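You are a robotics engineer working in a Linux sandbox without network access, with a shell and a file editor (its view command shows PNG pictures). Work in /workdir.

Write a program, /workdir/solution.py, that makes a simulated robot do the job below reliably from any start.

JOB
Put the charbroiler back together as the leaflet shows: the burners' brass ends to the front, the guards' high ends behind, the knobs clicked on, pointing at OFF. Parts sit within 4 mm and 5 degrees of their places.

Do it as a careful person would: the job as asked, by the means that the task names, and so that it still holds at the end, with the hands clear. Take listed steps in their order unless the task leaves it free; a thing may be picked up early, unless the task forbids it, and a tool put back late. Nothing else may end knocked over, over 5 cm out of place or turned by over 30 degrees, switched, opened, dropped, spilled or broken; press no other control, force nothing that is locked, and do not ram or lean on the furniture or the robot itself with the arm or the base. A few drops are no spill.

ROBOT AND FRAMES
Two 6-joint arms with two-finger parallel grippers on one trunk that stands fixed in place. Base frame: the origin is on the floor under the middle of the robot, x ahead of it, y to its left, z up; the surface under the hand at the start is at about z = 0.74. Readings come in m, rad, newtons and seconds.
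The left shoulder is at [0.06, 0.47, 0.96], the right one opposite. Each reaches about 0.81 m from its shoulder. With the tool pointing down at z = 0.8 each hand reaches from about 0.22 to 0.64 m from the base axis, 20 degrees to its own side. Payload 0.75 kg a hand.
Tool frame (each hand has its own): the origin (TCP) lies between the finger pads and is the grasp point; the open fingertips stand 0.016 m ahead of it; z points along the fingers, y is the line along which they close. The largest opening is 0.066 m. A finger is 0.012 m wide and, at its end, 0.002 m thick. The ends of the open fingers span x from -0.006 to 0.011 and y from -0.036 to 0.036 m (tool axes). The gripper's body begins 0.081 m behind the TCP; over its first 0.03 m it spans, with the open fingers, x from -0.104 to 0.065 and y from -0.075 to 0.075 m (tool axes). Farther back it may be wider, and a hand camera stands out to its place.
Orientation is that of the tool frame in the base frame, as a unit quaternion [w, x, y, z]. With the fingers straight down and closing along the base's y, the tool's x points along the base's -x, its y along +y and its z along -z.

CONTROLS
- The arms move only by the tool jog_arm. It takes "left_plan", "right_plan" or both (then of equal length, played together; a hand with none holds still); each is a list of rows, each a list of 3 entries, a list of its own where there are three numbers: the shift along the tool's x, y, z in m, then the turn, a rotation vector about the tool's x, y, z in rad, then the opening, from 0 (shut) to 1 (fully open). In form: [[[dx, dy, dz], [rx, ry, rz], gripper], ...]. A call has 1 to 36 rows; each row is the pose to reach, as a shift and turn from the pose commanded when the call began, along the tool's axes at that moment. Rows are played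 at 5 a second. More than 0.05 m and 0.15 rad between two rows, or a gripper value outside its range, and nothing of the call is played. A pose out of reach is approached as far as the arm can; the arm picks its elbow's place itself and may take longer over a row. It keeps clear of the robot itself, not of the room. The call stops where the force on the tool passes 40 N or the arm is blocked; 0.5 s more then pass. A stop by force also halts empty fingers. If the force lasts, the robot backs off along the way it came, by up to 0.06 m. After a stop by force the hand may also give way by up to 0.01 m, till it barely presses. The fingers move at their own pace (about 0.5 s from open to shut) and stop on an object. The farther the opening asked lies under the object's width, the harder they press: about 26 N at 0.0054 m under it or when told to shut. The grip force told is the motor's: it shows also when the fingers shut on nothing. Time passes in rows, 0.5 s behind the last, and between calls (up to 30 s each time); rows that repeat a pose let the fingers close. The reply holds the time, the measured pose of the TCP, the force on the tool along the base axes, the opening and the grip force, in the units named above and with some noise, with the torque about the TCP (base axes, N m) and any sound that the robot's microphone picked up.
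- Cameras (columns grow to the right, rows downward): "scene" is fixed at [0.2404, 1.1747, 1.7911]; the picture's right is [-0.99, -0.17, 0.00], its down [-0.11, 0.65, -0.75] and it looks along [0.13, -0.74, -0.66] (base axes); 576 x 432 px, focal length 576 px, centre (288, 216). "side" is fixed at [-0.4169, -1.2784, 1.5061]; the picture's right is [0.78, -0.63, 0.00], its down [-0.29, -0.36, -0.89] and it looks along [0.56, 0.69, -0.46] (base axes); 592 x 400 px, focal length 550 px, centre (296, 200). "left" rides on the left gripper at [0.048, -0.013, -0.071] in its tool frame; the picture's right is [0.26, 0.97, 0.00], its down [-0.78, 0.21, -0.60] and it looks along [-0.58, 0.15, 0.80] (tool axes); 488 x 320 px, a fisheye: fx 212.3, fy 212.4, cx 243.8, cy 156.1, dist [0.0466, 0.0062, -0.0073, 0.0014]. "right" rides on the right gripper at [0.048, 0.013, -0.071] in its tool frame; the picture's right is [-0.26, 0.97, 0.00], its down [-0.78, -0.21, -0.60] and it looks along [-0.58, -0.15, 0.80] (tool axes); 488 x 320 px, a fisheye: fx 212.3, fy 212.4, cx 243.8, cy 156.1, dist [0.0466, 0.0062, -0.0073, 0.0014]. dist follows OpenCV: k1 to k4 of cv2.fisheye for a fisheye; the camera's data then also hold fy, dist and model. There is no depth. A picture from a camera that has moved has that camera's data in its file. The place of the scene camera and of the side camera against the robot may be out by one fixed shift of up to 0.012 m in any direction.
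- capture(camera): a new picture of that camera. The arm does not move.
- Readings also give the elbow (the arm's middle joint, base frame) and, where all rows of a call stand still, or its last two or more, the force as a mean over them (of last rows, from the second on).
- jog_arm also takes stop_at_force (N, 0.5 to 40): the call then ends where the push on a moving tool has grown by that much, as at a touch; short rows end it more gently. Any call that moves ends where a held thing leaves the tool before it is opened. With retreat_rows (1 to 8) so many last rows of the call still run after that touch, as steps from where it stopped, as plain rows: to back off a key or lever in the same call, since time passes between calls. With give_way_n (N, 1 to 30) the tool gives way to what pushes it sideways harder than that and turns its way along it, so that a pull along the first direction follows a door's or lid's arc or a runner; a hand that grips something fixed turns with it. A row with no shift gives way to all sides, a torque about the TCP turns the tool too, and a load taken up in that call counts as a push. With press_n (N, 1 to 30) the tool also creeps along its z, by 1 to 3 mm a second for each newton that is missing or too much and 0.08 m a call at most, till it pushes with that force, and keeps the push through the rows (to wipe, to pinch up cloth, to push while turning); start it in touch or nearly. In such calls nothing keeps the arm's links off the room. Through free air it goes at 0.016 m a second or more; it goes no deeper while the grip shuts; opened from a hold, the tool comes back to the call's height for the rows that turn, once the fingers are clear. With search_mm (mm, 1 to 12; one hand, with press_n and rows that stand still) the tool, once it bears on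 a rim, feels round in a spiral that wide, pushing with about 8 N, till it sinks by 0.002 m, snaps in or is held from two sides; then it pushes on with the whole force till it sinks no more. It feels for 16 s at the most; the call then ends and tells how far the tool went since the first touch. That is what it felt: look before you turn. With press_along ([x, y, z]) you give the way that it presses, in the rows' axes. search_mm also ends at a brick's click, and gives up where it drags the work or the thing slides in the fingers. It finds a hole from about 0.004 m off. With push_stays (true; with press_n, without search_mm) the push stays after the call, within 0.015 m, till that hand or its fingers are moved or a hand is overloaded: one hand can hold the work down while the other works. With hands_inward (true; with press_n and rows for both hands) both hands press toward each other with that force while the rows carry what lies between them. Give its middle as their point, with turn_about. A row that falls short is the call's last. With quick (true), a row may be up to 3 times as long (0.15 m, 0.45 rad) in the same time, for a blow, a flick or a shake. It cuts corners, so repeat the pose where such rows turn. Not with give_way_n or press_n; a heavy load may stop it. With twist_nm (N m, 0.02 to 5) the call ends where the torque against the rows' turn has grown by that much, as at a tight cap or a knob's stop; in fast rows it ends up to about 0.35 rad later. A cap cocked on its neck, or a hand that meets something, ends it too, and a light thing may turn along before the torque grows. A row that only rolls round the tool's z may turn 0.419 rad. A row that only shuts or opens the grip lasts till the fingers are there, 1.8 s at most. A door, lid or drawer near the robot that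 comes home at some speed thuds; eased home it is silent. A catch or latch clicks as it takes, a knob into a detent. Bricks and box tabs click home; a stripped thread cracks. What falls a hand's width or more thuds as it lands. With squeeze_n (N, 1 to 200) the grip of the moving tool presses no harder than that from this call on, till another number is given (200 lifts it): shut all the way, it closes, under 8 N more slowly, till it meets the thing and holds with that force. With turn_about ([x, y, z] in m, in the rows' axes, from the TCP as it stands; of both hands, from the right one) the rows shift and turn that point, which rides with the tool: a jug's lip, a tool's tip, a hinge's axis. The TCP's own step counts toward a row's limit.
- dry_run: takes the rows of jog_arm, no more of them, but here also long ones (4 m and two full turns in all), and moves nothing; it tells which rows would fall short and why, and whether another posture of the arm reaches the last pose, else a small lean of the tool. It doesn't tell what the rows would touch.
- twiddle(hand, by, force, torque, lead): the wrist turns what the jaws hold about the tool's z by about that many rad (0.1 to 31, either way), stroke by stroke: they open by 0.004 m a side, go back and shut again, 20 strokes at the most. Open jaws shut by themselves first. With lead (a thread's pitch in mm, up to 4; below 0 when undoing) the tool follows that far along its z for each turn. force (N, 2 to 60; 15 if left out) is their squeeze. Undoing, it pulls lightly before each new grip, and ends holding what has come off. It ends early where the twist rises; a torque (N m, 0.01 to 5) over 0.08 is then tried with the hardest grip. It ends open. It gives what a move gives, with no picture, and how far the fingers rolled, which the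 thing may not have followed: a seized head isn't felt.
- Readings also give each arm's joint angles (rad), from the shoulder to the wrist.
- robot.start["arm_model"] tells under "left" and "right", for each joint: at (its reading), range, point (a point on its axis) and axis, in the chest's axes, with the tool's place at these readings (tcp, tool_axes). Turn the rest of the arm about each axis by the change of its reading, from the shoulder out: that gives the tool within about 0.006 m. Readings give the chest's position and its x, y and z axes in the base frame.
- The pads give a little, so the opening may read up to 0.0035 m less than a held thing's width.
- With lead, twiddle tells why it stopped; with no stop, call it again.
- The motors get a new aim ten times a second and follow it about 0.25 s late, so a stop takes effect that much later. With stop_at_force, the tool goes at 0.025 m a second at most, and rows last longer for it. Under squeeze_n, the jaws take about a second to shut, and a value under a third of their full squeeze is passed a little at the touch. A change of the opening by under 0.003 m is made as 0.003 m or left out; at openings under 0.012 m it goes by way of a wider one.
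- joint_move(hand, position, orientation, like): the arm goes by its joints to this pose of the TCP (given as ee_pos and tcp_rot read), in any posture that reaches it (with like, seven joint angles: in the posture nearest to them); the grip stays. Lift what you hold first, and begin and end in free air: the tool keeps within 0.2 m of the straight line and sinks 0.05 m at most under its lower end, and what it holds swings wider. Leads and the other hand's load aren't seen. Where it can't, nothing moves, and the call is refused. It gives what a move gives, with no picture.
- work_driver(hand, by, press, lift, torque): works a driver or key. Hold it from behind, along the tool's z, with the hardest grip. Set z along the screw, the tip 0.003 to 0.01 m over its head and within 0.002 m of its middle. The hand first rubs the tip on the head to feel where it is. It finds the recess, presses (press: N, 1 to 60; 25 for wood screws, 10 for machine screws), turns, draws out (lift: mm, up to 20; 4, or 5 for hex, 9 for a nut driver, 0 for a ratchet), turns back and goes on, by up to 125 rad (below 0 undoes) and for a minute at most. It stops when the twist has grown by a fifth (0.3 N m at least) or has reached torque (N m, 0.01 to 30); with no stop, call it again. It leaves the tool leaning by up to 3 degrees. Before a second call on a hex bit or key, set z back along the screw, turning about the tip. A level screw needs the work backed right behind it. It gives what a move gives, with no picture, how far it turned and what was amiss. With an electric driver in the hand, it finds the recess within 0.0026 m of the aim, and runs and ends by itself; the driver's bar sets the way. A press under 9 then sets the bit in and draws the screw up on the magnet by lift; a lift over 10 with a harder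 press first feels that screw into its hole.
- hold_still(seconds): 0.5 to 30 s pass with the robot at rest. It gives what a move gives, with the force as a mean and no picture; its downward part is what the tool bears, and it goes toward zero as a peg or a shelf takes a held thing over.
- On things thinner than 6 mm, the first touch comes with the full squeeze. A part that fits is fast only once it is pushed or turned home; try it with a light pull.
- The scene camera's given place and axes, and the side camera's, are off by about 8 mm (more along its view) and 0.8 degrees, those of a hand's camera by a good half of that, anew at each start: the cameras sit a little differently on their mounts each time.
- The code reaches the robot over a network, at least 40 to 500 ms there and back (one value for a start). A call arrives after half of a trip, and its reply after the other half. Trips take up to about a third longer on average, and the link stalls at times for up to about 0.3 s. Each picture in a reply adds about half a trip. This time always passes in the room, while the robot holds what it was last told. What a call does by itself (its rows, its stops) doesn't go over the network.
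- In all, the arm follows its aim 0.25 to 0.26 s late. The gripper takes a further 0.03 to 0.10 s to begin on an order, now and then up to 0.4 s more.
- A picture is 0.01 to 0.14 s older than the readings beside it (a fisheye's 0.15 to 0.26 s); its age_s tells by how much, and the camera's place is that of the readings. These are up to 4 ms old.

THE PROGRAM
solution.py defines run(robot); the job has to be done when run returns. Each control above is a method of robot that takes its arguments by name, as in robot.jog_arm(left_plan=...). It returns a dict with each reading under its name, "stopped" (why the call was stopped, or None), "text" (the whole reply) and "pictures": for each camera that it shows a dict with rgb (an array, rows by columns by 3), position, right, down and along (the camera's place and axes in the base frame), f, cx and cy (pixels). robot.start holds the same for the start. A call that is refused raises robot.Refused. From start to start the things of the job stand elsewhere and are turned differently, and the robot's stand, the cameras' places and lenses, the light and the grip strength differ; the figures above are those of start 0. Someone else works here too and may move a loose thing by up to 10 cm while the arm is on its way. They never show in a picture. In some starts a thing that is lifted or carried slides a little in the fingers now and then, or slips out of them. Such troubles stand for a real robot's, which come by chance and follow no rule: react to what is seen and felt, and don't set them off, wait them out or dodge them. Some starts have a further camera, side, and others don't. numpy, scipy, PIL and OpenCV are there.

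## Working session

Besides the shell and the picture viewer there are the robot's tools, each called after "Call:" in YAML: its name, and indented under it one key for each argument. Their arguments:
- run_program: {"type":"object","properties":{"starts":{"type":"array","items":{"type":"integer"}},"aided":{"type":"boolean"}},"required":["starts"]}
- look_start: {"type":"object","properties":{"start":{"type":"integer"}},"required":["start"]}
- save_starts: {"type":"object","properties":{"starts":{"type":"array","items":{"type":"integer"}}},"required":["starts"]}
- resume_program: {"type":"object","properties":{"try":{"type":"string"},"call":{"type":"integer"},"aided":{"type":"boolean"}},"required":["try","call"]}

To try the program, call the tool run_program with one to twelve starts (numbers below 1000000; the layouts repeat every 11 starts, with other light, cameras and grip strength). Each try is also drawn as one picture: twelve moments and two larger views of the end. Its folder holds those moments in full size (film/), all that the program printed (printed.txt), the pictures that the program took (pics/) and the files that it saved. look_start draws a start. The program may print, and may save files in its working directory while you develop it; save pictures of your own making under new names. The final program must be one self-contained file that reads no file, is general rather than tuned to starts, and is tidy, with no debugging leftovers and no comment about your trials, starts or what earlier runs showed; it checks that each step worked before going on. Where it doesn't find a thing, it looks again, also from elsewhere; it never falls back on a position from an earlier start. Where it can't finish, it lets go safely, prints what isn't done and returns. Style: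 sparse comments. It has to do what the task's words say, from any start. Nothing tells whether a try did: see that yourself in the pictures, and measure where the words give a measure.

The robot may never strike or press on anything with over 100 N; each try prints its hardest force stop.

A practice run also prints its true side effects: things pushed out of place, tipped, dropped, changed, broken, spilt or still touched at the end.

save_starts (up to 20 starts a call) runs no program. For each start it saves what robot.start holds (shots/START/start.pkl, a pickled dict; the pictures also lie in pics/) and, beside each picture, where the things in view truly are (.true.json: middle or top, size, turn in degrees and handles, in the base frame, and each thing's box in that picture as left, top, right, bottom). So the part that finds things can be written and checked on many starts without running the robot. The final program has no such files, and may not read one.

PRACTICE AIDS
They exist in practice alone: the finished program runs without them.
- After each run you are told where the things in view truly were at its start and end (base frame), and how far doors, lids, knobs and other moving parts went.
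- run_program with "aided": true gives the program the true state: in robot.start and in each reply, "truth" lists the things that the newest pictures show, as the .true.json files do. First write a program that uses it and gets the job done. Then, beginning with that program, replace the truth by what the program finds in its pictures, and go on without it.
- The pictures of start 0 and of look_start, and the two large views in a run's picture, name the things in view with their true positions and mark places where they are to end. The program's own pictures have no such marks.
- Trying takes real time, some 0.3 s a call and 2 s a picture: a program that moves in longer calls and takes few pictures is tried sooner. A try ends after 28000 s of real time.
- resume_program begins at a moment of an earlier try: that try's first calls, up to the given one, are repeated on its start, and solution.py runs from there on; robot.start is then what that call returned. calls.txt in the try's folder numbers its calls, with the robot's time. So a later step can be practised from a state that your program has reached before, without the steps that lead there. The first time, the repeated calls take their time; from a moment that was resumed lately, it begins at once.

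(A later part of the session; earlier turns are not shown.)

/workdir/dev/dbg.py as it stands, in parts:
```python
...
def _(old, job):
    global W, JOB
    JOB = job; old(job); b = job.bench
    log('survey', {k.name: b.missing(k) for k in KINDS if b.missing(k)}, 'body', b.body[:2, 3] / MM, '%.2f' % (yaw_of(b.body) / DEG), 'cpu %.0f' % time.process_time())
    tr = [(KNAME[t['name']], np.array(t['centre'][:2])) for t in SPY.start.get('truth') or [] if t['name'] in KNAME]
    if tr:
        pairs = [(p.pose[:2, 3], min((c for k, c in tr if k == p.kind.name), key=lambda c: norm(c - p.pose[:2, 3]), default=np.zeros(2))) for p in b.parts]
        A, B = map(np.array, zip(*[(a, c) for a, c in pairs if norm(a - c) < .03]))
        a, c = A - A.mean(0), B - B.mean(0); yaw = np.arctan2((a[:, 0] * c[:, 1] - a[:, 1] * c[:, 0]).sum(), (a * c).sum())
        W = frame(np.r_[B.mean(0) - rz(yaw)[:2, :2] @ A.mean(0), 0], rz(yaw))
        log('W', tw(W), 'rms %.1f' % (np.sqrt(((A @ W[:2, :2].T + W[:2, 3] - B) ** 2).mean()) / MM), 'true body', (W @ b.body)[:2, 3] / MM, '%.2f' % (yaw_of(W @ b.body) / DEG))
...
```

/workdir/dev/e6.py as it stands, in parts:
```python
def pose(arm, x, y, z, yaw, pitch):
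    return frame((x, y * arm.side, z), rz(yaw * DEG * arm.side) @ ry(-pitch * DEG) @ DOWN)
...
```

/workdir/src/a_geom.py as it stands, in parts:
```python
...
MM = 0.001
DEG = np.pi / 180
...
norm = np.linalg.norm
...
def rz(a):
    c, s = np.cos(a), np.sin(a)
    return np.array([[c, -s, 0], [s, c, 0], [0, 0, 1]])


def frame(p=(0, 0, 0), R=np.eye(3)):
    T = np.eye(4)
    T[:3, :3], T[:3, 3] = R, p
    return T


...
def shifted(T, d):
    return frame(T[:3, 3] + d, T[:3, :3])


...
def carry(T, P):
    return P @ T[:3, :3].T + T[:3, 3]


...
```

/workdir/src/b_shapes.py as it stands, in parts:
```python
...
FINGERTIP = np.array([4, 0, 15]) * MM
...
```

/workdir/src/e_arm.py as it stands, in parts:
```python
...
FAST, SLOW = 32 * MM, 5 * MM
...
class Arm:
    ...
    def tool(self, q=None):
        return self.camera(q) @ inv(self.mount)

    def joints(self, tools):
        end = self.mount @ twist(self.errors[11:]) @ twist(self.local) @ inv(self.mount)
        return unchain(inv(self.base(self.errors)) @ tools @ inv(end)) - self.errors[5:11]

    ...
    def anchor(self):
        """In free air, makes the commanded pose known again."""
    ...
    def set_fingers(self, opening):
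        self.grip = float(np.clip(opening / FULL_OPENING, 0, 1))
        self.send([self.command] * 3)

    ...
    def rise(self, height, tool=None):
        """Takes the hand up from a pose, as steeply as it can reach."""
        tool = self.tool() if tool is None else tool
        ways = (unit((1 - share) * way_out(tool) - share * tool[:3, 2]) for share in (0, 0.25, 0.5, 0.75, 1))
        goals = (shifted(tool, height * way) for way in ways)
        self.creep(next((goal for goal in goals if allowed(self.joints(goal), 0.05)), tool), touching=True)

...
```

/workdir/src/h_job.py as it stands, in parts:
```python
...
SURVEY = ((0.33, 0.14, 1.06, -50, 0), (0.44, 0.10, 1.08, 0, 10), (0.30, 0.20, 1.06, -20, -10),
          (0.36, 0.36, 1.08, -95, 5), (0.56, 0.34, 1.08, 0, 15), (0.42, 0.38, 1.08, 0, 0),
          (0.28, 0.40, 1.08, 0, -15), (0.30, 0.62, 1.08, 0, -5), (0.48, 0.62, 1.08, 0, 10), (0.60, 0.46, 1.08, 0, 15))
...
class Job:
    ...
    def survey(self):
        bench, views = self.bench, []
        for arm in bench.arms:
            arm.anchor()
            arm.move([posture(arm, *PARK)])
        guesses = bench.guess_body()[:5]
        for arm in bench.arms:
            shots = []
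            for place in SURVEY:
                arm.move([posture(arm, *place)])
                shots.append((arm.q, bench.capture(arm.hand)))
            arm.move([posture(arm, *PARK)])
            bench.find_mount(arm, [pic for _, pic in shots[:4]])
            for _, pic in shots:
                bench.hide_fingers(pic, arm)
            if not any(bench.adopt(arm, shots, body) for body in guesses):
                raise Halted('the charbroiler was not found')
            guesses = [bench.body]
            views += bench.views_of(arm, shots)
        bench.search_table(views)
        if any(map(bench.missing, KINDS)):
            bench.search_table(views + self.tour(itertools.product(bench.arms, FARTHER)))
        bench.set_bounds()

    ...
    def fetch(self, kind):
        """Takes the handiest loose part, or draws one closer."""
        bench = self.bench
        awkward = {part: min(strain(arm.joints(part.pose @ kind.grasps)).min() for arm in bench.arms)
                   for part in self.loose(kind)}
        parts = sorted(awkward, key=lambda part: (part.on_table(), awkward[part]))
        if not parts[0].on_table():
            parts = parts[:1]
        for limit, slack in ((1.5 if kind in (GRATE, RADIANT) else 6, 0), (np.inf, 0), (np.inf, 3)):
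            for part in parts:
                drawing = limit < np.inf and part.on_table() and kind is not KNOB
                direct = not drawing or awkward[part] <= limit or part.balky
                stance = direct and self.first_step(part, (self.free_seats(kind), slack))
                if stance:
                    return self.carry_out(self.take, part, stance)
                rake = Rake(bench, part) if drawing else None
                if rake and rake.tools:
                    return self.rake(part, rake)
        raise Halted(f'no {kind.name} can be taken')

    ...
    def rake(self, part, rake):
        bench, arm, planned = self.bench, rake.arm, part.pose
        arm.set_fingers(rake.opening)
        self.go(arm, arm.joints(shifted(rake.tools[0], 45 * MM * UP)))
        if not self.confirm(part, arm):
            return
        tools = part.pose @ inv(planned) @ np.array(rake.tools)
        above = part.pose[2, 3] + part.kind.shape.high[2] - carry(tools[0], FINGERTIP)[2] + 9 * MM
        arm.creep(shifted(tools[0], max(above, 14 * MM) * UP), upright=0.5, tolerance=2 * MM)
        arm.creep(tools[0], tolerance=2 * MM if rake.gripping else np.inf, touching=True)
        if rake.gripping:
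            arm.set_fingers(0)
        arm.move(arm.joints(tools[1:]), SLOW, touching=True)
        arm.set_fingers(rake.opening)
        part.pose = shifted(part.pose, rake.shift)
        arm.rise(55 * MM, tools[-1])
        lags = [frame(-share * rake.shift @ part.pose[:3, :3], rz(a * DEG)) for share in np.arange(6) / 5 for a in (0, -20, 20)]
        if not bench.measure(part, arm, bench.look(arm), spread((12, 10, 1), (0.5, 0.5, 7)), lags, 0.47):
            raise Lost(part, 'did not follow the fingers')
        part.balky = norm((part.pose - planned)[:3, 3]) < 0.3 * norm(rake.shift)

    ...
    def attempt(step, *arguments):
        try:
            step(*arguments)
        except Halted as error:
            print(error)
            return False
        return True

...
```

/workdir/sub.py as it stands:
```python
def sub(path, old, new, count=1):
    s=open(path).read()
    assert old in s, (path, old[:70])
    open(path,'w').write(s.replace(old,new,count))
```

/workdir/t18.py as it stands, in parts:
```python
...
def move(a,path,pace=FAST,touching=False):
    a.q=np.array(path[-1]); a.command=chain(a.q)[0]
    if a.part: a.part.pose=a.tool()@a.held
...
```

```bash
cd /workdir && cat src/f_bench.py
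```

```text
# ---------------------------------------------------------------- what is known of the bench

class Part:
    def __init__(self, kind, pose, level=True):
        self.kind, self.pose, self.level = kind, pose, level
        self.home = pose if self.on_table() else None
        self.seat, self.spoilt, self.balky = None, [], False

    def on_table(self):
        return self.level and self.pose[2, 3] < TABLE + 0.01

    def points(self):
        return carry(self.pose, self.kind.points)


class View:
    def __init__(self, pic, arm):
        self.pic, self.camera, self.cov = pic, arm.camera(), arm.camera_cov()


def levelled(T, z):
    return flat(T[0, 3], T[1, 3], yaw_of(T), z)


def differs(a, b, shift, turn):
    d = untwist(inv(a) @ b)
    return norm(d[:3]) > shift * MM or norm(d[3:]) > turn * DEG


def stand_gap(P):
    out = np.abs(P) - STAND
    return (norm(np.maximum(out, 0), axis=1) + np.minimum(out.max(1), 0)).min()


class Bench:
    SLIPS = ([(0, 0, swing) for swing in (0, -4, 4)],
             [(0, 0, swing) for swing in (-8, 8, -13, 13, -19, 19)] + [(-8, 0, 0), (8, 0, 0), (0, 6, 0)])

    def __init__(self, robot):
        self.robot = robot
        self.arms = [Arm(robot, hand) for hand in HANDS]
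        self.body, self.parts = None, []
        self.far, self.wide = dict.fromkeys(SIDES, 0.75), 0.85

    def solids(self, skip=None):
        return [(BODY, self.body)] + [(part.kind.shape, part.pose) for part in self.parts if part is not skip]

    def gap(self, P, skip=None, reach=30 * MM):
        """Least distance of points from the body and the parts, up to reach."""
        least, low, high = reach, P.min(0), P.max(0)
        for shape, pose in self.solids(skip):
            corners = carry(pose, shape.corners)
            if (corners.min(0) < high + least).all() and (corners.max(0) > low - least).all():
                Q = carry(inv(pose), P)
                Q = Q[((Q > shape.low - abs(least)) & (Q < shape.high + abs(least))).all(1)]
                if len(Q):
                    least = min(least, shape.distance(Q).min())
        return least

    def bounds(self, P):
        """Least distance of points from the table, the robot's stand and what stands behind the parts."""
        height, across = P[:, 2] - TABLE, carry(inv(self.body), P)[:, 1]
        far = np.select([across > OUTER, across < -OUTER], [self.far[1], self.far[-1]], 1.0)
        behind = 0.87 * (far + 0.014 + 0.55 * height - P[:, 0])
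        return min(height.min(), behind.min(), (self.wide - np.abs(P[:, 1])).min(), stand_gap(P))

    def set_bounds(self):
        """The hands stay over the part of the table that the parts have shown to be free."""
        P = np.vstack([part.points() for part in self.parts] + [carry(self.body, BODY.corners) - (0.05, 0, 0)])
        self.far = {s: P[s * (P[:, 1] - self.body[1, 3]) > 0, 0].max() for s in SIDES}
        self.wide = max(0.8, np.abs(P[:, 1]).max() + 0.02)

    def room(self, arm, q, opening, part=None, held=None, reach=25 * MM):
        """Clearance of the hand, its load and the forearm from all but the given part."""
        tool, fingers = arm.tool(q), np.vstack(fingers_at(opening))
        groups = [(carry(tool, fingers), 0), (carry(tool, PALM_POINTS), 3 * MM), (arm.forearm(q), 50 * MM)]
        if held is not None:
            groups.append((carry(tool @ held, part.kind.points), 0))
        # The robot guards its stand by the pose that it is told, not by the true one.
        least = min(reach, stand_gap(carry(chain(q)[0], np.vstack([fingers, PALM_POINTS])) + arm.shoulder) - 20 * MM)
        for P, padding in groups:
            least = min(least, self.bounds(P) - padding)
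            if least > 0:
                least = self.gap(P, part, least + padding) - padding
        return least

    # single pictures

    def capture(self, camera):
        return Picture(self.robot.capture(camera=camera)['pictures'][camera])

    def fit(self, view, shape, pose, cov, skip=None, **options):
        into = inv(view.camera)
        A = adjoint(inv(into @ pose))
        others = [(s, into @ T) for s, T in self.solids(skip) if s is not shape or shape is not BODY]
        return Fit(view.pic, shape, into @ pose, cov + A @ view.cov @ A.T, others, **options)

    def sight(self, arm, fit, pose, freedom=np.zeros((6, 6))):
        """Calibrates an arm from a thing whose pose is known but for some freedom."""
        A = adjoint(inv(fit.pose))
        info = fit.info @ np.linalg.inv(np.eye(6) + freedom @ fit.info)
        arm.calibrate(pose @ inv(fit.pose), A.T @ info @ A)

    def hide_fingers(self, pic, arm):
        for P in fingers_at(arm.opening):
            pic.hide(carry(inv(arm.mount), P), 3)

    def look(self, arm):
        pic = self.capture(arm.hand)
        self.hide_fingers(pic, arm)
        if arm.part:
            self.measure_load(arm, pic)
        fit = self.fit(View(pic, arm), BODY, self.body, np.zeros((6, 6)), tries=1500, runs=1)
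        if fit.count > 80 and fit.support > 0.33:
            self.sight(arm, fit, self.body)
            if arm.part:
                arm.part.pose = arm.tool() @ arm.held
        return View(pic, arm)

    def measure_load(self, arm, pic):
        """Finds how the part lies in the fingers, between which it can slide and swing.
        A guard is seen edge on, which shows only a large slip."""
        part, A, edge_on = arm.part, adjoint(inv(arm.held) @ PADS), arm.part.kind is GUARD
        cov = A @ (spread(0.2, 0.12) if edge_on else spread((3, 0.4, 2), (0.6, 3, 0.3))) @ A.T
        slip = untwist(inv(PADS) @ arm.held @ inv(arm.taken) @ PADS) * (1, 0, 1, 0, 1, 0)
        last = PADS @ twist(slip) @ inv(PADS) @ arm.taken
        if part.kind is BURNER:
            A, last = adjoint(frame(12 * MM * UP)), arm.held
            cov += A @ spread(0, (2.5, 0, 0)) @ A.T
        others = [(shape, inv(arm.camera()) @ T) for shape, T in self.solids(part)]
        fits = []
        for changes in self.SLIPS:
            for slide, sink, swing in changes:
                held = PADS @ frame((slide * MM, 0, sink * MM), ry(swing * DEG)) @ inv(PADS) @ last
                fits.append(Fit(pic, part.kind.shape, inv(arm.mount) @ held, cov, others, tries=1500, runs=1))
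                fits[-1].merit -= norm((slide, sink, swing)) / 4 + 3.5 * edge_on * any((slide, sink, swing))
            fit = max(fits, key=lambda f: f.merit)
            if fit.support > max((0.93 if edge_on else 0.85) * arm.load_support, 0.3):
                break
        arm.load_support = fit.support
        if fit.support > 0.25:
            arm.held = arm.mount @ fit.pose
            part.pose = arm.tool() @ arm.held

    def measure(self, part, arm, view, doubt, variants=(np.eye(4),), least=0.4):
        """Finds a resting part near where it is thought to be; False if it is not there."""
        fits = [self.fit(view, part.kind.shape, part.pose @ T, doubt, part) for T in variants]
        fits[0].merit += 1.5
        fit = max(fits, key=lambda f: f.merit)
        if fit.support < least or fit.count < 40:
            return False
        if part.level:
            height = part.pose[2, 3]
            self.sight(arm, fit, levelled(view.camera @ fit.pose, height), spread((100, 100, 0.7), (0.3, 0.3, 50)))
            part.pose = levelled(arm.camera() @ fit.pose, height)
        else:
            part.pose = view.camera @ fit.pose
        return True

    # the first survey

    def guess_body(self):
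        """Poses of the body as the fixed cameras show it, likeliest first."""
        found = []
        for camera in ('scene', 'side'):
            if camera in self.robot.start['pictures']:
                pic = self.capture(camera)
                overhead = Overhead([(pic, pic.pose)], (0.1, 0.95), (-0.55, 0.55), 3 * MM)
                for _, T in overhead.find(BODY, np.arange(-12, 13, 3) * DEG, 8):
                    fit = Fit(pic, BODY, inv(pic.pose) @ T, spread((7, 7, 15), (1, 1, 2.5)), tries=2000, runs=1)
                    found.append((fit.support, levelled(pic.pose @ fit.pose, TABLE)))
        return [T for _, T in sorted(found, key=lambda f: -f[0])]

    def find_mount(self, arm, pics):
        """The camera's place on the hand, from the outline of the open fingers."""
        A, nominal = adjoint(arm.mount), inv(arm.mount)
        fits = [Fit(pic, OPEN_FINGERS, nominal, A @ spread((3, 3, 5.5), 0.35) @ A.T, backlit=True) for pic in pics]
        arm.mount = inv(max(fits, key=lambda f: f.support).pose)

    def agreement(self, arm, shots):
        """Calibrates an arm anew from pictures of the body, and tells how well they then agree with it."""
        arm.forget()
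        fits = []
        for arm.q, pic in shots:
            known = bool(arm.sights)
            fits.append(self.fit(View(pic, arm), BODY, self.body, np.zeros((6, 6)), tries=4000 if known else 20000, runs=3))
            if fits[-1].count > (100 if known else 400) and fits[-1].support > 0.37:
                self.sight(arm, fits[-1], self.body)
            arm.local = np.zeros(6)
        return np.average([f.support for f in fits], weights=[(f.count + 1) ** 0.5 for f in fits]) * (len(arm.sights) >= 3)

    def adopt(self, arm, shots, body):
        """Calibrates an arm from its first pictures; False if they do not show the body at the given pose.
        The first picture can lead it astray, so several are tried as the first."""
        self.body, now = body, arm.q
        orders = [shots[k:4] + shots[:k] + shots[4:] for k in range(4)]
        score = self.agreement(arm, max(orders, key=lambda order: self.agreement(arm, order)))
        arm.q = now
        return score > 0.4

    def views_of(self, arm, shots):
        now, views = arm.q, []
        for arm.q, pic in shots:
            views.append(View(pic, arm))
        arm.q = now
        return views

    @staticmethod
    def best_views(points, views, count):
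        def seen(view):
            uv = view.pic.project(carry(inv(view.camera), points))
            shown = view.pic.shows(uv)
            return shown.mean() ** 2 * np.ptp(uv, axis=0).max() if shown.mean() > 0.4 else 0

        return [view for view in sorted(views, key=seen)[-count:] if seen(view)]

    def support(self, part, views, doubt):
        """How well pictures show a part at about its pose, and the pose that they show."""
        fits = [(view, self.fit(view, part.kind.shape, part.pose, doubt, part, tries=600, runs=1))
                for view in self.best_views(part.points(), views, 4)]
        fits = [(view, fit) for view, fit in fits if fit.count]
        if not fits:
            return 0, part.pose
        moves = np.median([untwist(inv(part.pose) @ view.camera @ fit.pose) for view, fit in fits], axis=0)
        return np.mean([fit.support for _, fit in fits]), part.pose @ twist(moves)

    def missing(self, kind):
        return len(kind.seats) - sum(part.kind is kind for part in self.parts)

    def search_table(self, views, x=(0.12, 0.92), y=(-0.92, 0.88)):
        """Adds the parts that are not accounted for, as far as pictures show them on the table."""
        views = [copy.deepcopy(view) for view in views]
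        for view in views:
            for P in BODY_BLOCKS:
                view.pic.hide(carry(inv(view.camera) @ self.body, P), 2)
        overhead = Overhead([(view.pic, view.camera) for view in views], x, y, 2.5 * MM)
        overhead.keep_to_table()
        table = overhead.open
        for kind, least in ((BURNER, 1.0), (GRATE, 0.6), (RADIANT, 0.55), (KNOB, 0.65), (TROUGH, 0.35), (GUARD, 0.35)):
            if not self.missing(kind):
                continue
            overhead.open = table.copy()
            for part in self.parts:
                overhead.blank(part.points())
            rated, doubt = [], spread((8, 3, 0.5), (0.3, 0.3, 25 if kind is KNOB else 2))
            for score, T in overhead.find(kind.shape, kind.yaws, 2 * self.missing(kind) + 4):
                support, T = self.support(Part(kind, T), views, doubt) if score > least else (0, T)
                if support > 0.48:
                    rated.append((support + score / 2, Part(kind, levelled(T, TABLE))))
            for _, part in sorted(rated, key=lambda r: -r[0]):
                if self.missing(kind) and BODY.distance(carry(inv(self.body), part.points())).min() > -2 * MM:
                    self.admit(part, views)

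    def admit(self, part, views):
        """Adds a part on the table unless another lies there; one that the pictures no longer show has been pushed away."""
        outline = lambda p: cv2.convexHull((p.points()[:, :2] / MM).astype(np.float32))
        share = lambda a, b: cv2.intersectConvexConvex(a, b)[0] / min(cv2.contourArea(a), cv2.contourArea(b))
        rivals = [other for other in self.parts if other.on_table() and share(outline(part), outline(other)) > 0.06]
        if all(self.support(other, views, spread(0.5, 0.2))[0] < 0.42 for other in rivals):
            self.parts = [other for other in self.parts if other not in rivals] + [part]

    def search_heaps(self, views, kind, near):
        """Adds a part that has fallen onto the body or onto other parts, where it may lie tilted."""
        doubt, rated = spread((8, 4, 10), (4, 3, 25 if kind is KNOB else 2)), []
        tilts, twins = [frame(R=ry(a * DEG)) for a in (0, -7, 7)], [p for p in self.parts if p.kind is kind]
        for view in self.best_views(near + skin(-90, 90, -90, 90, -60, -60, 30), views, 3):
            overhead = Overhead([(view.pic, view.camera)], near[0] + (-0.25, 0.25), near[1] + (-0.25, 0.25), 2.5 * MM)
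            for twin in twins:
                overhead.blank(carry(twin.pose, kind.points * (1, 0.6, 1)))
            for base in TABLE + np.array([12, 50, 80, 110, 140]) * MM:
                for _, T in overhead.find(kind.shape, kind.yaws, 4, base):
                    if norm((T[:3, 3] - near)[:2]) < 0.15 and -14 * MM < self.gap(carry(T, kind.points)) < 20 * MM:
                        fits = (self.fit(view, kind.shape, T @ tilt, doubt, tries=1500, runs=1) for tilt in tilts)
                        fit = max(fits, key=lambda f: f.merit)
                        part = Part(kind, view.camera @ fit.pose, level=False)
                        support, part.pose = self.support(part, views, spread(1.5, 0.8))
                        if fit.count > (40 if kind is KNOB else 120) and self.rests(part):
                            rated.append((support - abs(part.pose[2, 1]) / 4, part))
        support, part = max(rated, key=lambda r: r[0], default=(0, None))
        if support > 0.48:
            on_ledge = levelled(part.pose, TABLE + LEDGE * MM)
            self.parts.append(part if differs(part.pose, on_ledge, 4, 3) else Part(kind, on_ledge))

    def rests(self, part):
        """Whether a part could lie as it is said to: touching something, but not in the place of another thing."""
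        P = part.points()
        shared = [np.mean(shape.distance(carry(inv(pose), P)) < 3 * MM) for shape, pose in self.solids()]
        return abs(min(self.gap(P), P[:, 2].min() - TABLE)) < 5 * MM and max(shared) < 0.3
```

```bash
cd /workdir && cat src/g_plan.py
```

```text
# ---------------------------------------------------------------- planning

def strain(q):
    """How awkward postures are: stretched out, or near a joint's limit."""
    near = np.maximum(1 - np.minimum(q - LOWEST, HIGHEST - q) / (0.3, 0.2, 0.3, 0.3, 0.45, 0.3), 0)
    stretched = np.maximum(ELBOW_SET + 0.95 - q[..., 2], 0) / 0.4
    return np.where(allowed(q, -0.06), 2 * (near ** 2).sum(-1) + 3 * stretched ** 2, np.inf)


def rolled(angle, height):
    return frame(height * UP) @ frame(R=rx(angle)) @ frame(-height * UP)


class Stance:
    """One way to have a part at a spot: by which arm and grasp, how wide the fingers open there
    and how far above it the hand moves freely."""

    def __init__(self, spot, pose, arm, grasp, width):
        self.spot, self.pose, self.arm, self.grasp, self.width = spot, pose, arm, grasp, width
        self.opening = self.hover = None
        self.leeway = [0, 0]

    def find_leeway(self, bench):
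        """How far the hand has room and strength to pitch its load either way."""
        arm = self.arm
        for k, side in enumerate(SIDES):
            for pitch in side * np.array([1, 2, 3, 4.5, 6]) * DEG:
                q = arm.joints(self.pose @ frame(2 * MM * UP, ry(pitch)) @ self.grasp)
                feasible = allowed(q, 0.04) and (arm.can_lift(q) or abs(pitch) < 2.5 * DEG)
                if not feasible or bench.room(arm, q, self.width, arm.part, reach=MM) < -MM:
                    break
                self.leeway[k] = pitch

    def eased(self, pose):
        """The given pose of the load, but for any swing that the hand cannot undo."""
        pitch = untwist(inv(self.pose) @ pose @ inv(self.grasp @ self.arm.held))[4]
        return pose @ frame(R=ry(np.clip(pitch, *self.leeway) - pitch))

    def approach(self, kind, height):
        """The part's pose on its way down to here."""
        berth = kind.berth if self.spot.seat is not None and height > 26 * MM else 0
        return shifted(self.pose, height * UP - berth * self.spot.back)

    def rate(self, bench, part, slack):
        """Works out opening and hover, and tells how risky the stance is. With slack the hand may graze things."""
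        arm, tool, seated = self.arm, self.pose @ self.grasp, self.spot.seat is not None
        postures = arm.joints(np.array([shifted(tool, h * MM * way_out(tool)) for h in (0, 12, 30)]))
        if not allowed(postures).all():
            return np.inf
        margin = 0.5 * MM - slack
        for gap in np.array([2.5, 3.5, 5] if part.kind is GRATE else [2.5, 3.5, 5, 7]) * MM:
            opening, room = min(self.width + 2 * gap, FULL_OPENING), gap
            for k, q in enumerate(postures):
                room = min(room, bench.room(arm, q, opening, part, reach=room) + (2.5 * MM if k == 0 else 0))
                if room <= margin:
                    break
            if room <= margin:
                break
            margin, self.opening = room, opening
        if self.opening is None:
            return np.inf
        raised = self.pose[2, 3] - self.spot.pose[2, 3]
        need = 6 * MM if seated else bench.gap(carry(self.pose, part.kind.points) + 12 * MM * UP, part, 8 * MM) - 2 * MM
        for hover in (part.kind.gates[0] + 14 * MM - raised if seated else 50 * MM) + np.arange(7) * 12 * MM:
            q = arm.joints(self.approach(part.kind, hover) @ self.grasp)
            if allowed(q) and bench.room(arm, q, self.opening, part, inv(self.grasp), 7 * MM) > need - slack:
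                self.hover = hover
                return (max(4 * MM - margin, 0) / (2 * MM)) ** 2
        return np.inf


class Spot:
    """A place where a part may rest, with the cost of each way to lie there, arm and grasp."""

    def __init__(self, bench, weight, pose, ways, grasps, widths, seat=None):
        self.arms, self.pose, self.grasps, self.widths, self.seat = bench.arms, pose, grasps, widths, seat
        self.poses, self.back = np.array([pose @ T for T, _ in ways]), bench.body[:3, 0]
        tools = self.poses[:, None] @ grasps
        own = np.array([np.broadcast_to(cost, len(grasps)) for _, cost in ways])
        own = np.where(self.blocked(bench.body, tools), np.inf, own)
        postures = np.stack([arm.joints(tools) for arm in self.arms], 1)
        self.cost = strain(postures) + own[:, None]
        self.least = self.cost.min(0)
        self.postures = np.take_along_axis(postures, self.cost.argmin(0)[None, ..., None], 0)[0]
        self.weak = effort(self.postures, weight) > np.array([[arm.stall - 0.002] for arm in self.arms])
        self.stances = {}

    def leg(self, onward):
        """Costs of carrying the part on from here. An arm too weak to lift it can only reach farther out,
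        and has little height for turning it round."""
        change = onward.postures - self.postures
        rise = np.maximum(-change[..., 1], 0)
        stuck = (rise > 0.07) | (self.pose[2, 3] < TABLE + 0.02)
        toil = np.where(stuck, np.inf, 1 + (rise / 0.025) ** 2 + 5 * (np.abs(change[..., 5]) > 2.8))
        return self.least + onward.least + np.where(self.weak, toil, 0)

    @staticmethod
    def blocked(body, tools):
        """A quick test for a hand in the robot's stand or in a side of the firebox."""
        corners = np.c_[HAND_CORNERS, np.ones(len(HAND_CORNERS))].T
        x, y, z = np.moveaxis((tools @ corners)[..., :3, :], -2, 0)
        stand = (x < STAND[0] + 10 * MM) & (np.abs(y) < STAND[1]) & (z < STAND[2] + 10 * MM)
        x, y, z = np.moveaxis((inv(body) @ tools @ corners)[..., :3, :], -2, 0) / MM
        wall = (np.abs(x) < 135) & (np.abs(y) > INNER - 2) & (np.abs(y) < OUTER + 2) & (z < WALL_TOP + 2)
        return (stand | wall).any(-1)

    def stance(self, bench, part, slack, arm, grasp):
        """The best stance for an arm and grasp, or None if checking it has changed its cost."""
        key = self.cost[:, arm, grasp].argmin(), arm, grasp
        if key not in self.stances:
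            self.stances[key] = Stance(self, self.poses[key[0]], self.arms[arm], self.grasps[grasp], self.widths[grasp])
            risk = self.stances[key].rate(bench, part, slack)
            if risk:
                self.cost[key] += risk
                self.least[arm, grasp] = self.cost[:, arm, grasp].min()
                return None
        return self.stances[key]


class Plan:
    """The cheapest way to bring a part to one of the given seats, directly or by way of a resting place.
    Without seats, the cheapest way to set it down."""
    RELAY, LIMIT = 2.5, 25

    def __init__(self, bench, part, seats, slack=0.0):
        self.bench, self.part = bench, part
        kind, arms = part.kind, bench.arms
        holder = next((arm for arm in arms if arm.part is part), None)
        grasps, widths, costs = kind.grasps, kind.widths, kind.grasp_costs
        if holder:
            grasps, widths = np.array([inv(holder.held), *grasps]), np.r_[holder.width, widths]
            costs = np.r_[0, costs]
        shunned = {False: np.zeros((len(arms), len(grasps))), True: np.zeros((len(arms), len(grasps)))}
        for arm, grasp, seating in part.spoilt:
            alike = norm((grasps - grasp)[:, :3] / (0.5, 0.5, 0.5, 20 * MM), axis=(1, 2)) < 1
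            for key in shunned if seating is None else [seating]:
                shunned[key][arms.index(arm)] += 3 * alike
        spot = lambda pose, ways, seat=None: Spot(bench, kind.weight, pose, ways, grasps, widths, seat)
        touch = carry(kind.grasps[len(kind.grasps) // 2], FINGERTIP)[2] + 4 * MM
        start = spot(part.pose, [(rolled(t, touch), self.tilt_cost(t, widths)) for t in kind.tilts])
        if holder:
            start.least[:] = np.inf
            start.least[arms.index(holder), 0] = 0
            start.postures[:], start.weak[:] = holder.q, not holder.can_lift(holder.q)
        ends = [spot(bench.body @ kind.seats[k], self.ways_in(), k) for k in seats]
        relays = [spot(pose, [(np.eye(4), self.RELAY / 2 + cost)]) for pose, cost in self.shelves()]
        if holder and part.home is not None:
            relays.append(spot(part.home, [(np.eye(4), self.RELAY)]))
        routes = [(start, end) for end in ends or relays] + [(start, relay, end) for relay in relays for end in ends]
        self.cost, self.steps = np.inf, []
        queue = [(0, k) for k in range(len(routes))]
        while queue:
            spots = routes[queue[0][1]]
            legs = [a.leg(b) + costs + shunned[b.seat is not None] for a, b in zip(spots, spots[1:])]
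            cost = sum(leg.min() for leg in legs)
            if cost > self.LIMIT + 6 * slack / MM:
                heapq.heappop(queue)
            elif cost > queue[0][0]:
                heapq.heapreplace(queue, (cost, queue[0][1]))
            else:
                choices = [np.unravel_index(leg.argmin(), leg.shape) for leg in legs]
                wanted = [(s, c) for k, c in enumerate(choices) for s in spots[k:k + 2]][bool(holder):]
                if all(s.stance(bench, part, slack, *c) for s, c in wanted[::-1]):
                    self.cost, self.steps = cost, [s.stance(bench, part, slack, *c) for s, c in wanted]
                    break

    @staticmethod
    def tilt_cost(tilt, widths):
        return np.where(widths * abs(tilt) > 13 * MM, np.inf, (tilt * (widths + 40 * MM) / (11 * MM)) ** 2)

    def ways_in(self):
        kind, ways = self.part.kind, []
        for turn, (roll, shift, height) in itertools.product(kind.turns, kind.askew):
            T = frame((0, shift, 0), rx(roll)) @ turn
            cost = (roll / (9 * DEG)) ** 2 + (height / (10 * MM)) ** 2 + (height > 7 * MM)
            ways.append((shifted(T, (height - carry(T, kind.shape.corners)[:, 2].min()) * UP), cost))
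        return ways

    def shelves(self):
        kind = self.part.kind
        places = both_ways((50,) if kind is KNOB else (0, 35, 70))
        for y, yaw in itertools.product(places, range(0, 360, 90) if kind is KNOB else (90, 270)):
            pose = self.bench.body @ flat(kind.shelf, y * MM, yaw * DEG, LEDGE * MM)
            if self.bench.gap(carry(pose, kind.points) + 4 * MM * UP, self.part, 4 * MM) > 2 * MM:
                yield pose, (y / 70) ** 2 / 2


class Rake:
    """A way to draw a part that lies too far off or too near. Lengthwise it is gripped, if the hand reaches so far.
    Sideways the fingertips are set behind an edge of it: open ones keep it straight, shut ones reach farther."""
    OPEN = [(56 * MM, 0, offset) for offset in (0, -15, 15)]
    SHUT = [(0, yaw, offset) for offset in (0, -40, 40, -80, 80) for yaw in (0, -20, 20)]

    def __init__(self, bench, part):
        self.bench, self.part = bench, part
        self.arm = min(bench.arms, key=lambda arm: norm(arm.shoulder - part.pose[:3, 3]))
        self.points = part.points() + 2 * MM * UP
        self.spare = bench.gap(self.points, part, 14 * MM) - MM
        if self.across(np.zeros(3)):
            return
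        for length in sorted(both_ways(range(3, 37, 3)), key=abs):
            way = [part.pose[:3, 0] * 0.01 * k * np.sign(length) for k in range(abs(length) + 1)]
            near = self.awkward(way[-1]) < min(0.02, self.awkward(0) - 0.01)
            if all(map(self.free, way)) and (near or self.across(way[-1])) and self.tow(way):
                return
        self.tools = []

    def places(self, way):
        return [shifted(self.part.pose, step) for step in way[:-1:3] + way[-1:]]

    def tow(self, way):
        kind, places = self.part.kind, self.places(way)
        holds, opening = kind.tows, min(kind.tow_width + 14 * MM, FULL_OPENING)
        levers = (holds @ PADS)[:, 0, 3] * (0.3 + abs(unit(way[-1] - way[0]) @ self.part.pose[:3, 1]))
        costs = np.mean([strain(self.arm.joints(place @ holds)) for place in places], 0)
        costs += 3 * (1 + holds[:, 2, 2]) + (levers / 0.04) ** 2
        for k in np.argsort(costs)[:min((costs < 7).sum(), 200)]:
            tools = np.array(places) @ holds[k]
            rooms = (self.bench.room(self.arm, q, opening, self.part, reach=3 * MM) for q in self.arm.joints(tools))
            if all(room > 2.5 * MM for room in rooms):
                self.tools, self.shift, self.opening, self.gripping = list(tools), way[-1], opening, True
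                return True
        return False

    def free(self, shift):
        return self.bench.gap(self.points + shift, self.part, 14 * MM) > self.spare

    def awkward(self, shift):
        place = self.part.pose[:3, 3] + shift
        easy = 0.42 if self.part.kind is GRATE else 0.55
        return max(norm((place - self.arm.shoulder)[:2]) - easy, 0) + max(0.31 - place[0], 0)

    def across(self, start):
        ways = []
        for side, slant in itertools.product(SIDES, both_ways((0, 15, 30))):
            step, way = self.part.pose[:3, :3] @ rz(slant * DEG) @ (0, side * 0.01, 0), [start]
            while self.awkward(way[-1] + step) < self.awkward(way[-1]) and self.free(way[-1] + step):
                way.append(way[-1] + step)
            if self.awkward(way[-1]) < min(0.06, self.awkward(0) - 0.01):
                ways.append((self.awkward(way[-1]) + abs(slant) / 3000, side, way))
        ways.sort(key=lambda w: w[0])
        hooking = self.part.kind is RADIANT
        return (any(self.tow(way[:count]) for count in ((40,) if hooking else (40, 22, 15, 9)) for _, _, way in ways)
                or hooking and any(self.choose(way, side, self.OPEN) for _, side, way in ways)
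                or hooking and any(self.choose(way[:6], side, self.SHUT) for _, side, way in ways))

    def choose(self, way, side, styles):
        places = self.places(way)
        for opening, yaw, offset in styles:
            hooks = [frame((offset * MM, 0, 0)) @ self.hooks(side, opening, yaw + turn) for turn in (90, 270)]
            self.tools = min((self.follow(places, poses, opening) for poses in hooks), key=lambda f: f[0])[1]
            if self.tools:
                self.shift, self.opening, self.gripping = way[-1], opening, False
                return True
        return False

    def hooks(self, side, opening, yaw):
        """Tool poses with the fingertips just behind the part, one for each lean."""
        shape, fingers, poses = self.part.kind.shape, np.vstack(fingers_at(opening, FINGER_EDGES)), []
        for lean in range(-45, 46, 3):
            R = rz(yaw * DEG) @ ry(lean * DEG) @ DOWN
            x, y, z = R @ fingers[fingers[:, 2] > 14.5 * MM].T
            pose = frame((-x.mean(), -side * (shape.high[1] + 3.5 * MM + (y * side).max()), 5 * MM - z.min()), R)
            if shape.distance(carry(pose, np.vstack([*fingers_at(opening), PALM_POINTS]))).min() > -4 * MM:
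                poses.append(pose)
        return np.array(poses)

    def follow(self, places, hooks, opening):
        total, tools = 0, []
        for place in places:
            postures = self.arm.joints(place @ hooks)
            costs = strain(postures) + 40 * (1 + hooks[:, 2, 2])
            clear = (k for k in np.argsort(costs) if costs[k] < np.inf
                     and self.bench.room(self.arm, postures[k], opening, self.part, reach=4 * MM) > 2.5 * MM)
            k = next(clear, None)
            if k is None:
                return np.inf, []
            total, tools = total + costs[k], tools + [place @ hooks[k]]
        return total, tools


def find_route(bench, arm, goal, margin=20 * MM):
    """Joint angles that take the hand and its load to the goal, up and over what is in the way."""
    room = lambda q, reach: bench.room(arm, q, arm.opening, arm.part, arm.held, reach)
    stop = lambda q: (q, arm.tool(q)[:3, 3], room(q, margin) - 1.5 * MM)

    def free(a, b, widening=0.15):
        length = arm.stride(a[0], b[0])
        if b[0][1] < a[0][1] - 0.004 and not (arm.can_lift(a[0]) and arm.can_lift(b[0])):
            return False
        spans = [(0, length)]
        for low, high in spans:
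            middle = (low + high) / 2
            q = a[0] + (b[0] - a[0]) * middle / max(length, MM)
            place = arm.tool(q)[:3, 3]
            need = min(margin, *(least + widening * norm(place - p) for _, p, least in (a, b)))
            spare = room(q, need + 30 * MM) - need
            if spare < 0:
                return False
            step = max(spare, 5 * MM)
            spans += [span for span in ((low, middle - step), (middle + step, high)) if span[0] < span[1]]
        return True

    def ladder(q, climbing):
        rungs = [stop(q)]
        for _ in range(8):
            last, tool = rungs[-1][0], shifted(arm.tool(rungs[-1][0]), 30 * MM * UP)
            wrist = tool[:3, 3] - HAND * tool[:3, 2] - arm.shoulder
            q = arm.joints(shifted(tool, -unit(wrist) * max(norm(wrist) - 0.585, 0)))
            if (q[1] < last[1]) == climbing and not (arm.can_lift(last) and arm.can_lift(q)):
                q = with_shoulder(last, last[1], 30 * MM)
            rung = stop(q)
            if not allowed(q, 0.1) or not 0.01 < np.abs(q - last).max() < 1 or rung[2] < min(rungs[0][2], 4 * MM):
                break
            if not (free(rungs[-1], rung, 0) if climbing else free(rung, rungs[-1], 0)):
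                break
            rungs.append(rung)
        return rungs

    def drawn_in(q):
        return stop(np.r_[q[0], 0.1, 1.4, q[3:]])

    if goal[1] < arm.q[1] and not arm.can_lift(arm.q):
        goal = with_shoulder(goal, arm.q[1], 0)
    if free(stop(arm.q), stop(goal)):
        return [goal]
    out, back = ladder(arm.q, True), ladder(goal, False)
    pairs = sorted(itertools.product(range(len(out)), range(len(back))), key=sum)
    for shares in ((), (0.5,), (0, 1)):
        for i, j in pairs:
            hubs = [drawn_in(out[i][0] + (back[j][0] - out[i][0]) * share) for share in shares]
            stops = [out[i], *hubs, back[j]]
            if all(hub[2] > 0.8 * margin for hub in hubs) and all(map(free, stops, stops[1:])):
                # Stopping twice at a corner keeps the arm from cutting it.
                return [q for q, _, _ in out[1:i + 1] + stops[i == 0:] + back[:j + 1][::-1]]
    if margin > 10 * MM:
        return find_route(bench, arm, goal, margin / 2)
    rng = np.random.default_rng(int(1e4 * norm(arm.q)))
    for _ in range(400):
        i, j = rng.integers(len(out)), rng.integers(len(back))
        shares = np.clip(rng.uniform(-0.5, 1.5, 6), 0, 1)
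        hub = stop(out[i][0] + (back[j][0] - out[i][0]) * shares + rng.normal(0, (0.2, 0, 0.1, 0, 0.15, 0)))
        if allowed(hub[0]) and hub[2] > 0.8 * margin and free(out[i], hub) and free(hub, back[j]):
            return [q for q, _, _ in out[1:i + 1] + [hub, hub] + back[:j + 1][::-1]]
    raise Halted(f'the {arm.hand} arm has no clear way')


def viewpoints(bench, arm, part):
    """Postures near the present one, first those from which the camera would place a part's ends best."""
    tool, shape, rated = arm.tool(), part.kind.shape, []
    pic = Picture(bench.robot.start['pictures'][arm.hand])
    bench.hide_fingers(pic, arm)
    axes = rz(yaw_of(tool))
    ends = np.vstack([adjoint(frame(-end))[:3] for end in part.kind.ends(np.eye(4))])
    for away, aside, up, tip in itertools.product((0, 60, 120), (0, -70, 70), (0, 50), (0, -15, 15)):
        q = arm.joints(shifted(tool, axes @ (away, aside, up) * MM) @ frame(R=ry(tip * DEG)))
        if allowed(q, -0.05) and bench.room(arm, q, arm.opening) > 12 * MM:
            into = inv(arm.camera(q))
            edges = Edges(pic, shape, into @ part.pose, [(BODY, into @ bench.body)], spacing=8)
            if len(edges) > 15:
                info = edges.J.T @ (edges.J * edges.weights(0, np.full(len(edges), 0.3), 1)[:, None])
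                doubt = np.trace(ends @ np.linalg.inv(info + np.linalg.inv(spread(5, 3))) @ ends.T) ** 0.5
                rated.append((doubt / MM + 0.1 * strain(q) + arm.stride(arm.q, q), q))
    chosen = []
    for _, q in sorted(rated, key=lambda r: r[0]):
        if all(norm(arm.camera(q)[:3, 3] - arm.camera(other)[:3, 3]) > 55 * MM for other in chosen):
            chosen.append(q)
    return chosen or [arm.q]
```

```bash
cd /workdir && cat > e1.py <<'EOF'
from sub import sub
sub('src/f_bench.py', '''    def views_of(self, arm, shots):''', '''    def recentre(self):
        """The fixed cameras place the body only roughly. Shifts it so that the shoulders stand where they should."""
        shift = np.r_[-np.mean([arm.errors[:2] for arm in self.arms], 0), 0]
        self.body = shifted(self.body, shift)
        for arm in self.arms:
            arm.errors[:3] += shift
            arm.sights = [(q, shifted(camera, shift), weight) for q, camera, weight in arm.sights]

    def views_of(self, arm, shots):''')
sub('src/h_job.py', '''        bench, views = self.bench, []
        for arm in bench.arms:
            arm.anchor()''', '''        bench, albums = self.bench, {}
        for arm in bench.arms:
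            arm.anchor()''')
sub('src/h_job.py', '''            shots = []
            for place in SURVEY:''', '''            shots = albums[arm] = []
            for place in SURVEY:''')
sub('src/h_job.py', '''            views += bench.views_of(arm, shots)
''', '''        bench.recentre()
        views = [view for album in albums.items() for view in bench.views_of(*album)]
''')
sub('src/h_job.py', '''        arm.move(arm.joints(tools[1:]), SLOW, touching=True)
        arm.set_fingers(rake.opening)
        part.pose = shifted(part.pose, rake.shift)
        arm.rise(55 * MM, tools[-1])
        lags = [frame(-share * rake.shift @ part.pose[:3, :3], rz(a * DEG)) for share in np.arange(6) / 5 for a in (0, -20, 20)]
''', '''        last = tools[-1] if self.attempt(arm.move, arm.joints(tools[1:]), SLOW, True) else arm.tool()
        arm.set_fingers(rake.opening)
        shift = carry(last - tools[0], FINGERTIP) * (1, 1, 0)
        part.pose = shifted(part.pose, shift)
        arm.rise(55 * MM, last)
        lags = [frame(-share * shift @ part.pose[:3, :3], rz(a * DEG)) for share in np.arange(6) / 5 for a in (0, -20, 20)]
''')
sub('dev/dbg.py', "norm(a - c) < .03]))", "norm(a - c) < .04] or pairs))")
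EOF
PYTHONPATH=. python3 e1.py; grep -n "def carry" -A3 src/a_geom.py; grep -n "def shifted" -A4 src/a_geom.py; cat lg.sh; for r in 028; do for d in runs/${r}_*; do echo $d; grep -n "left the tool" -B12 -A6 $d/log.txt | cut -c1-200 | head -50; done; done 2>/dev/null | head -70
```

```text
74:def carry(T, P):
75-    return P @ T[:3, :3].T + T[:3, 3]
76-
77-
57:def shifted(T, d):
58-    return frame(T[:3, 3] + d, T[:3, :3])
59-
60-
61-def twist(d):
#!/bin/bash
# usage: lg.sh run  -> key events
grep -E "PLAN|RAKE|TROUBLE|SITS|MISSEATED|!!|search|survey|Error|slow|END" /workdir/runs/$1/log.txt | cut -c1-${2:-170}
runs/028_start35
runs/028_start36
423- 546   creep err [-0.6 -0.4  2.3] [ 1.1 -0.   0.2]
424- 548   creep err [-0.9  2.2 -2. ] [-0.2  0.4  0.6]
425- 549   creep err [-0.4  0.4 -0.3] [-0.4  0.6  0.4]
426- 551 look body n654 s0.54 dtool [-0.6  0.  -0.1  0.  -0.   0. ]
427- 551 measure grate True n454 s0.55 d [ 0.2  1.1  1.1 -0.   0.3  0. ] true-mine [-0.1  0.4 -0.4] yaw -0.0
428- 551 SITS grate [0.2 1.1 0.  0.  0.  0. ] true-mine [-0.   0.4  0.7] yaw -0.0
429- 551 RAKE grate (array([  4., -90.,  -0.]), 0.026000000000000002, True) [37, 37, 37, 37]
430- 555 look body n0 s0.00 dtool [0. 0. 0. 0. 0. 0.]
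431- 555 measure grate True n452 s0.74 d [ 0.3  0.5  0.   0.   0.  -0. ] true-mine [0.5 1.2 0.2] yaw 0.0
432- 556   creep err [ 0.3 -1.2 -2.5] [-0.4  0.3  0.1]
433- 557   creep err [ 0.4 -0.3  2.2] [ 0.   0.1 -0. ]
434- 558 fingers 0.0 -> 14.9 F33 moved [ 0.1 -0.5  0.6 -0.   0.2  0.4]
435: 559 !! jog_arm stopped in row 10 (right hand): the held thing left the tool; the commanded pose is now the measured one right joints allow a turn about the tool's z of: [1.571, -4.538] / stopped 
436- 559 TROUBLE the right arm met something
437- 560   creep err [-2.   0.  -7.4] [-0.3  0.5 -0.2]
438- 560 RAKE grate (array([  4., -90.,  -0.]), 0.026000000000000002, True) [37, 37, 37, 37]
439- 564 look body n0 s0.00 dtool [0. 0. 0. 0. 0. 0.]
440- 564 measure grate True n461 s0.74 d [-4.2 -5.   0.   0.   0.   2. ] true-mine [0.6 1.3 0.2] yaw 0.0
441- 564 RAKE grate (array([  7., -90.,  -0.]), 0.026000000000000002, True) [37, 37, 37, 37]
--
444- 568   creep err [ 0.9 -0.2  5.8] [ 0.6  0.2 -0.1]
445- 569   creep err [-0.9 -0.5 -2.7] [ 0.5  0.6 -0.1]
446- 570 fingers 0.0 -> 16.9 F33 moved [-0.2 -0.7 -0.2  0.1 -0.1 -0. ]
447- 573   creep err [ 2.8 -7.6  2.3] [-0.3 -0.8 -0.4]
448- 574 look body n31 s0.75 dtool [0. 0. 0. 0. 0. 0.]
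449- 574 measure grate True n576 s0.64 d [ 7.5 -3.3  0.   0.   0.   0.5] true-mine [0.1 0.3 0.2] yaw 0.2
450- 574 RAKE grate (array([-319.,  -28.,    0.]), 0.026000000000000002, True) [39, 39, 39, 39, 39, 39, 39, 39, 39, 39, 39, 39]
451- 578 look body n0 s0.00 dtool [0. 0. 0. 0. 0. 0.]
452- 578 measure grate True n656 s0.69 d [ 0.  -0.4  0.   0.   0.  -0.4] true-mine [0.  0.7 0.2] yaw 0.6
453- 580   creep err [-1.3 -1.2 -2.8] [0.2 0.5 0.3]
454- 581   creep err [ 0.5 -1.3  2.6] [-0.4 -0.3 -0. ]
455- 582 fingers 0.0 -> 14.6 F33 moved [ 0.2 -0.4  0.4 -0.   0.   0.4]
456: 583 !! jog_arm stopped in row 9 (right hand): the held thing left the tool; the commanded pose is now the measured one right joints allow a turn about the tool's z of: [1.92, -4.014] / stopped in
457- 583 TROUBLE the right arm met something
458- 584   creep err [-2.2  0.9 -5.3] [-0.1  0.7  0.3]
459- 584 RAKE grate (array([-140.,  -11.,    0.]), 0.026000000000000002, True) [37, 37, 37, 37, 37, 37]
460- 588 look body n0 s0.00 dtool [0. 0. 0. 0. 0. 0.]
461- 588 measure grate True n654 s0.66 d [-0.7 -4.8  0.   0.   0.   1.7] true-mine [0.3 0.5 0.2] yaw -0.1
462- 588 RAKE grate (array([-80.,  -9.,   0.]), 0.026000000000000002, True) [39, 39, 39, 39]
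runs/028_start37
449- 571   creep err [-0.6 -1.2 -0.6] [ 0.4  0.5 -0. ]
450- 572   creep err [-1.2 -0.6 -1.4] [ 0.7  0.6 -0.2]
451- 573 fingers 0.0 -> 15.4 F28 moved [ 0.7  0.7 -0.  -0.2  0.3  0.1]
452- 576   creep err [-3.   9.6 -2.9] [0.9 1.  0.6]
453- 577 look body n0 s0.00 dtool [0. 0. 0. 0. 0. 0.]
454- 577 measure grate True n432 s0.74 d [-6.3 -3.2  0.   0.   0.   0.2] true-mine [-0.7  0.6  0.2] yaw 0.6
455- 577 RAKE grate (array([-354.,   67.,    0.]), 0.026000000000000002, True) [52, 52, 52, 52, 52, 52, 52, 52, 52, 52, 52, 52, 52]
456- 580 look body n0 s0.00 dtool [0. 0. 0. 0. 0. 0.]
457- 580 measure grate True n918 s0.70 d [-0.1  0.5  0.   0.   0.   0.3] true-mine [-0.6  0.   0.2] yaw 0.3
458- 582   creep err [-0.3 -0.   0.7] [-0.4 -0.   0.1]
459- 583   creep err [ 0.5  0.  -0.6] [-0.2  0.  -0. ]
460- 584 fingers 0.0 -> 16.6 F29 moved [-0.2  0.1  1.  -0.1  0.   0.3]
461: 585 !! jog_arm stopped in row 9 (right hand): the held thing left the tool; the commanded pose is now the measured one right joints allow a turn about the tool's z of: [2.094, -4.014] / stopped i
462- 585 TROUBLE the right arm met something
463- 586   creep err [-0.4  0.4 -5.5] [ 0.   0.6 -0.1]
464- 586 RAKE grate (array([-354.,   65.,    0.]), 0.026000000000000002, True) [52, 52, 52, 52, 52, 52, 52, 52, 52, 52, 52, 52, 52]
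465- 590 look body n0 s0.00 dtool [0. 0. 0. 0. 0. 0.]
466- 590 measure grate True n910 s0.70 d [ 0.9 -5.8  0.   0.   0.  -0.8] true-mine [0.3 0.  0.2] yaw 0.1
467- 591   creep err [0.9 0.4 2.9] [-0.2 -0.5  0.8]
468- 593   creep err [-0.8 -1.1 -0.8] [ 0.2 -0.2 -0.3]
469- 594 fingers 0.0 -> 16.3 F28 moved [ 0.  -0.   0.1  0.2  0.4  0.2]
470: 595 !! jog_arm stopped in row 9 (right hand): the held thing left the tool; the commanded pose is now the measured one right joints allow a turn about the tool's z of: [2.094, -4.014] / stopped i
471- 595 TROUBLE the right arm met something
472- 596   creep err [-1.2  0.6 -4.3] [-0.   0.3 -0.3]
473- 596 RAKE grate (array([-363.,   72.,    0.]), 0.026000000000000002, True) [42, 42, 42, 42, 42, 42, 42, 42, 42, 42, 42, 42, 42, 42]
474- 600 look body n0 s0.00 dtool [0. 0. 0. 0. 0. 0.]
475- 600 measure grate True n863 s0.58 d [ 1.  -5.   0.   0.   0.  -1.2] true-mine [-0.7  0.6  0.2] yaw 0.3
476- 602   creep err [-0.1  0.9 -0.1] [0.2 0.1 0.2]
```

```bash
cd /workdir && cat > e1.py <<'EOF'
from sub import sub
sub('src/f_bench.py', "self.seat, self.spoilt, self.balky = None, [], False", "self.seat, self.spoilt, self.balks = None, [], 0")
sub('src/h_job.py', "or part.balky", "or part.balks")
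sub('src/h_job.py', "part.balky = norm(", "part.balks += norm(")
sub('src/g_plan.py', '''        for k in np.argsort(costs)[:min((costs < 7).sum(), 200)]:
            tools = np.array(places) @ holds[k]
''', '''        order = np.argsort(costs + (2 + 8 * self.part.balks) * holds[:, 2, 1] ** 2)
        for k in order[costs[order] < 7][:200]:
            tools = np.array(places) @ holds[k]
''')
sub('src/g_plan.py', '''                self.tools, self.shift, self.opening, self.gripping = list(tools), way[-1], opening, True
''', '''                # Slanted fingers ride up on the part unless they bear down a little.
                tools[1:, 2, 3] -= 6 * MM * abs(holds[k, 2, 1])
                self.tools, self.shift, self.opening, self.gripping = list(tools), way[-1], opening, True
''')
EOF
PYTHONPATH=. python3 e1.py; ./build.sh dev/dbg.py; grep -n balky t*.py dev/*.py; OMP_NUM_THREADS=1 K=grate timeout 500 python3 t18.py 2 3 4 5 6 7 8 9 10 11 12 2>&1 | tail -25 | cut -c1-200
```

```text
2281 solution.py
2 gr3 gr7R gr4 grinf <40T0> gr1 grinf <140T0> gr7R gr4 <30T28> <260T28> gr5 | route 27 9s max 1.4 plan 3s max 0.4
3 gr3 gr6R gr3 gr0 grinf <130T0> gr4R gr2 <90T36> <300T36> gr1 | route 26 8s max 1.5 plan 3s max 0.4
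4 gr2 gr9R gr6 gr3 grinf <150T0> gr8 <30T28> <330T36> gr1 | route 22 8s max 1.6 plan 2s max 0.4
5 gr3 gr5R gr2 gr1 grinf <110T0> gr4R gr0 <240T20> gr4R gr2 | route 28 8s max 1.2 plan 3s max 0.4
6 grinf <40T20> gr2 gr6R gr3 gr0 grinf <150T0> gr5R gr2 grinf <90T0> grinf <170T0> gr5R gr2 | route 29 8s max 1.2 plan 9s max 5.1
7 gr2 gr8 gr0 grinf <150T0> gr1 <30T36> <300T36> gr1 | route 18 6s max 1.2 plan 1s max 0.3
8 gr4 gr6R gr3 gr3 <210T12> gr4R gr1 <140T36> grinf <200T0> gr7R gr4 | route 29 10s max 1.5 plan 4s max 0.6
9 gr2 gr5R gr2 gr1 grinf <120T0> gr3R gr0 grinf <180T0> gr8R gr2 | route 28 11s max 1.7 plan 4s max 0.5
10 gr8R gr2 gr6R gr3 gr0 grinf <100T0> gr4R gr1 <30T12> <200T0> gr2 | route 28 9s max 1.2 plan 4s max 1.3
11 gr2 gr4 gr0 grinf <150T0> gr1 <60T36> <240T36> gr0 | route 18 6s max 1.1 plan 2s max 0.4
12 gr2 gr7R gr4 grinf gr0 grinf <100T0> gr2 <220T20> gr1 | route 21 8s max 1.4 plan 2s max 0.4
```

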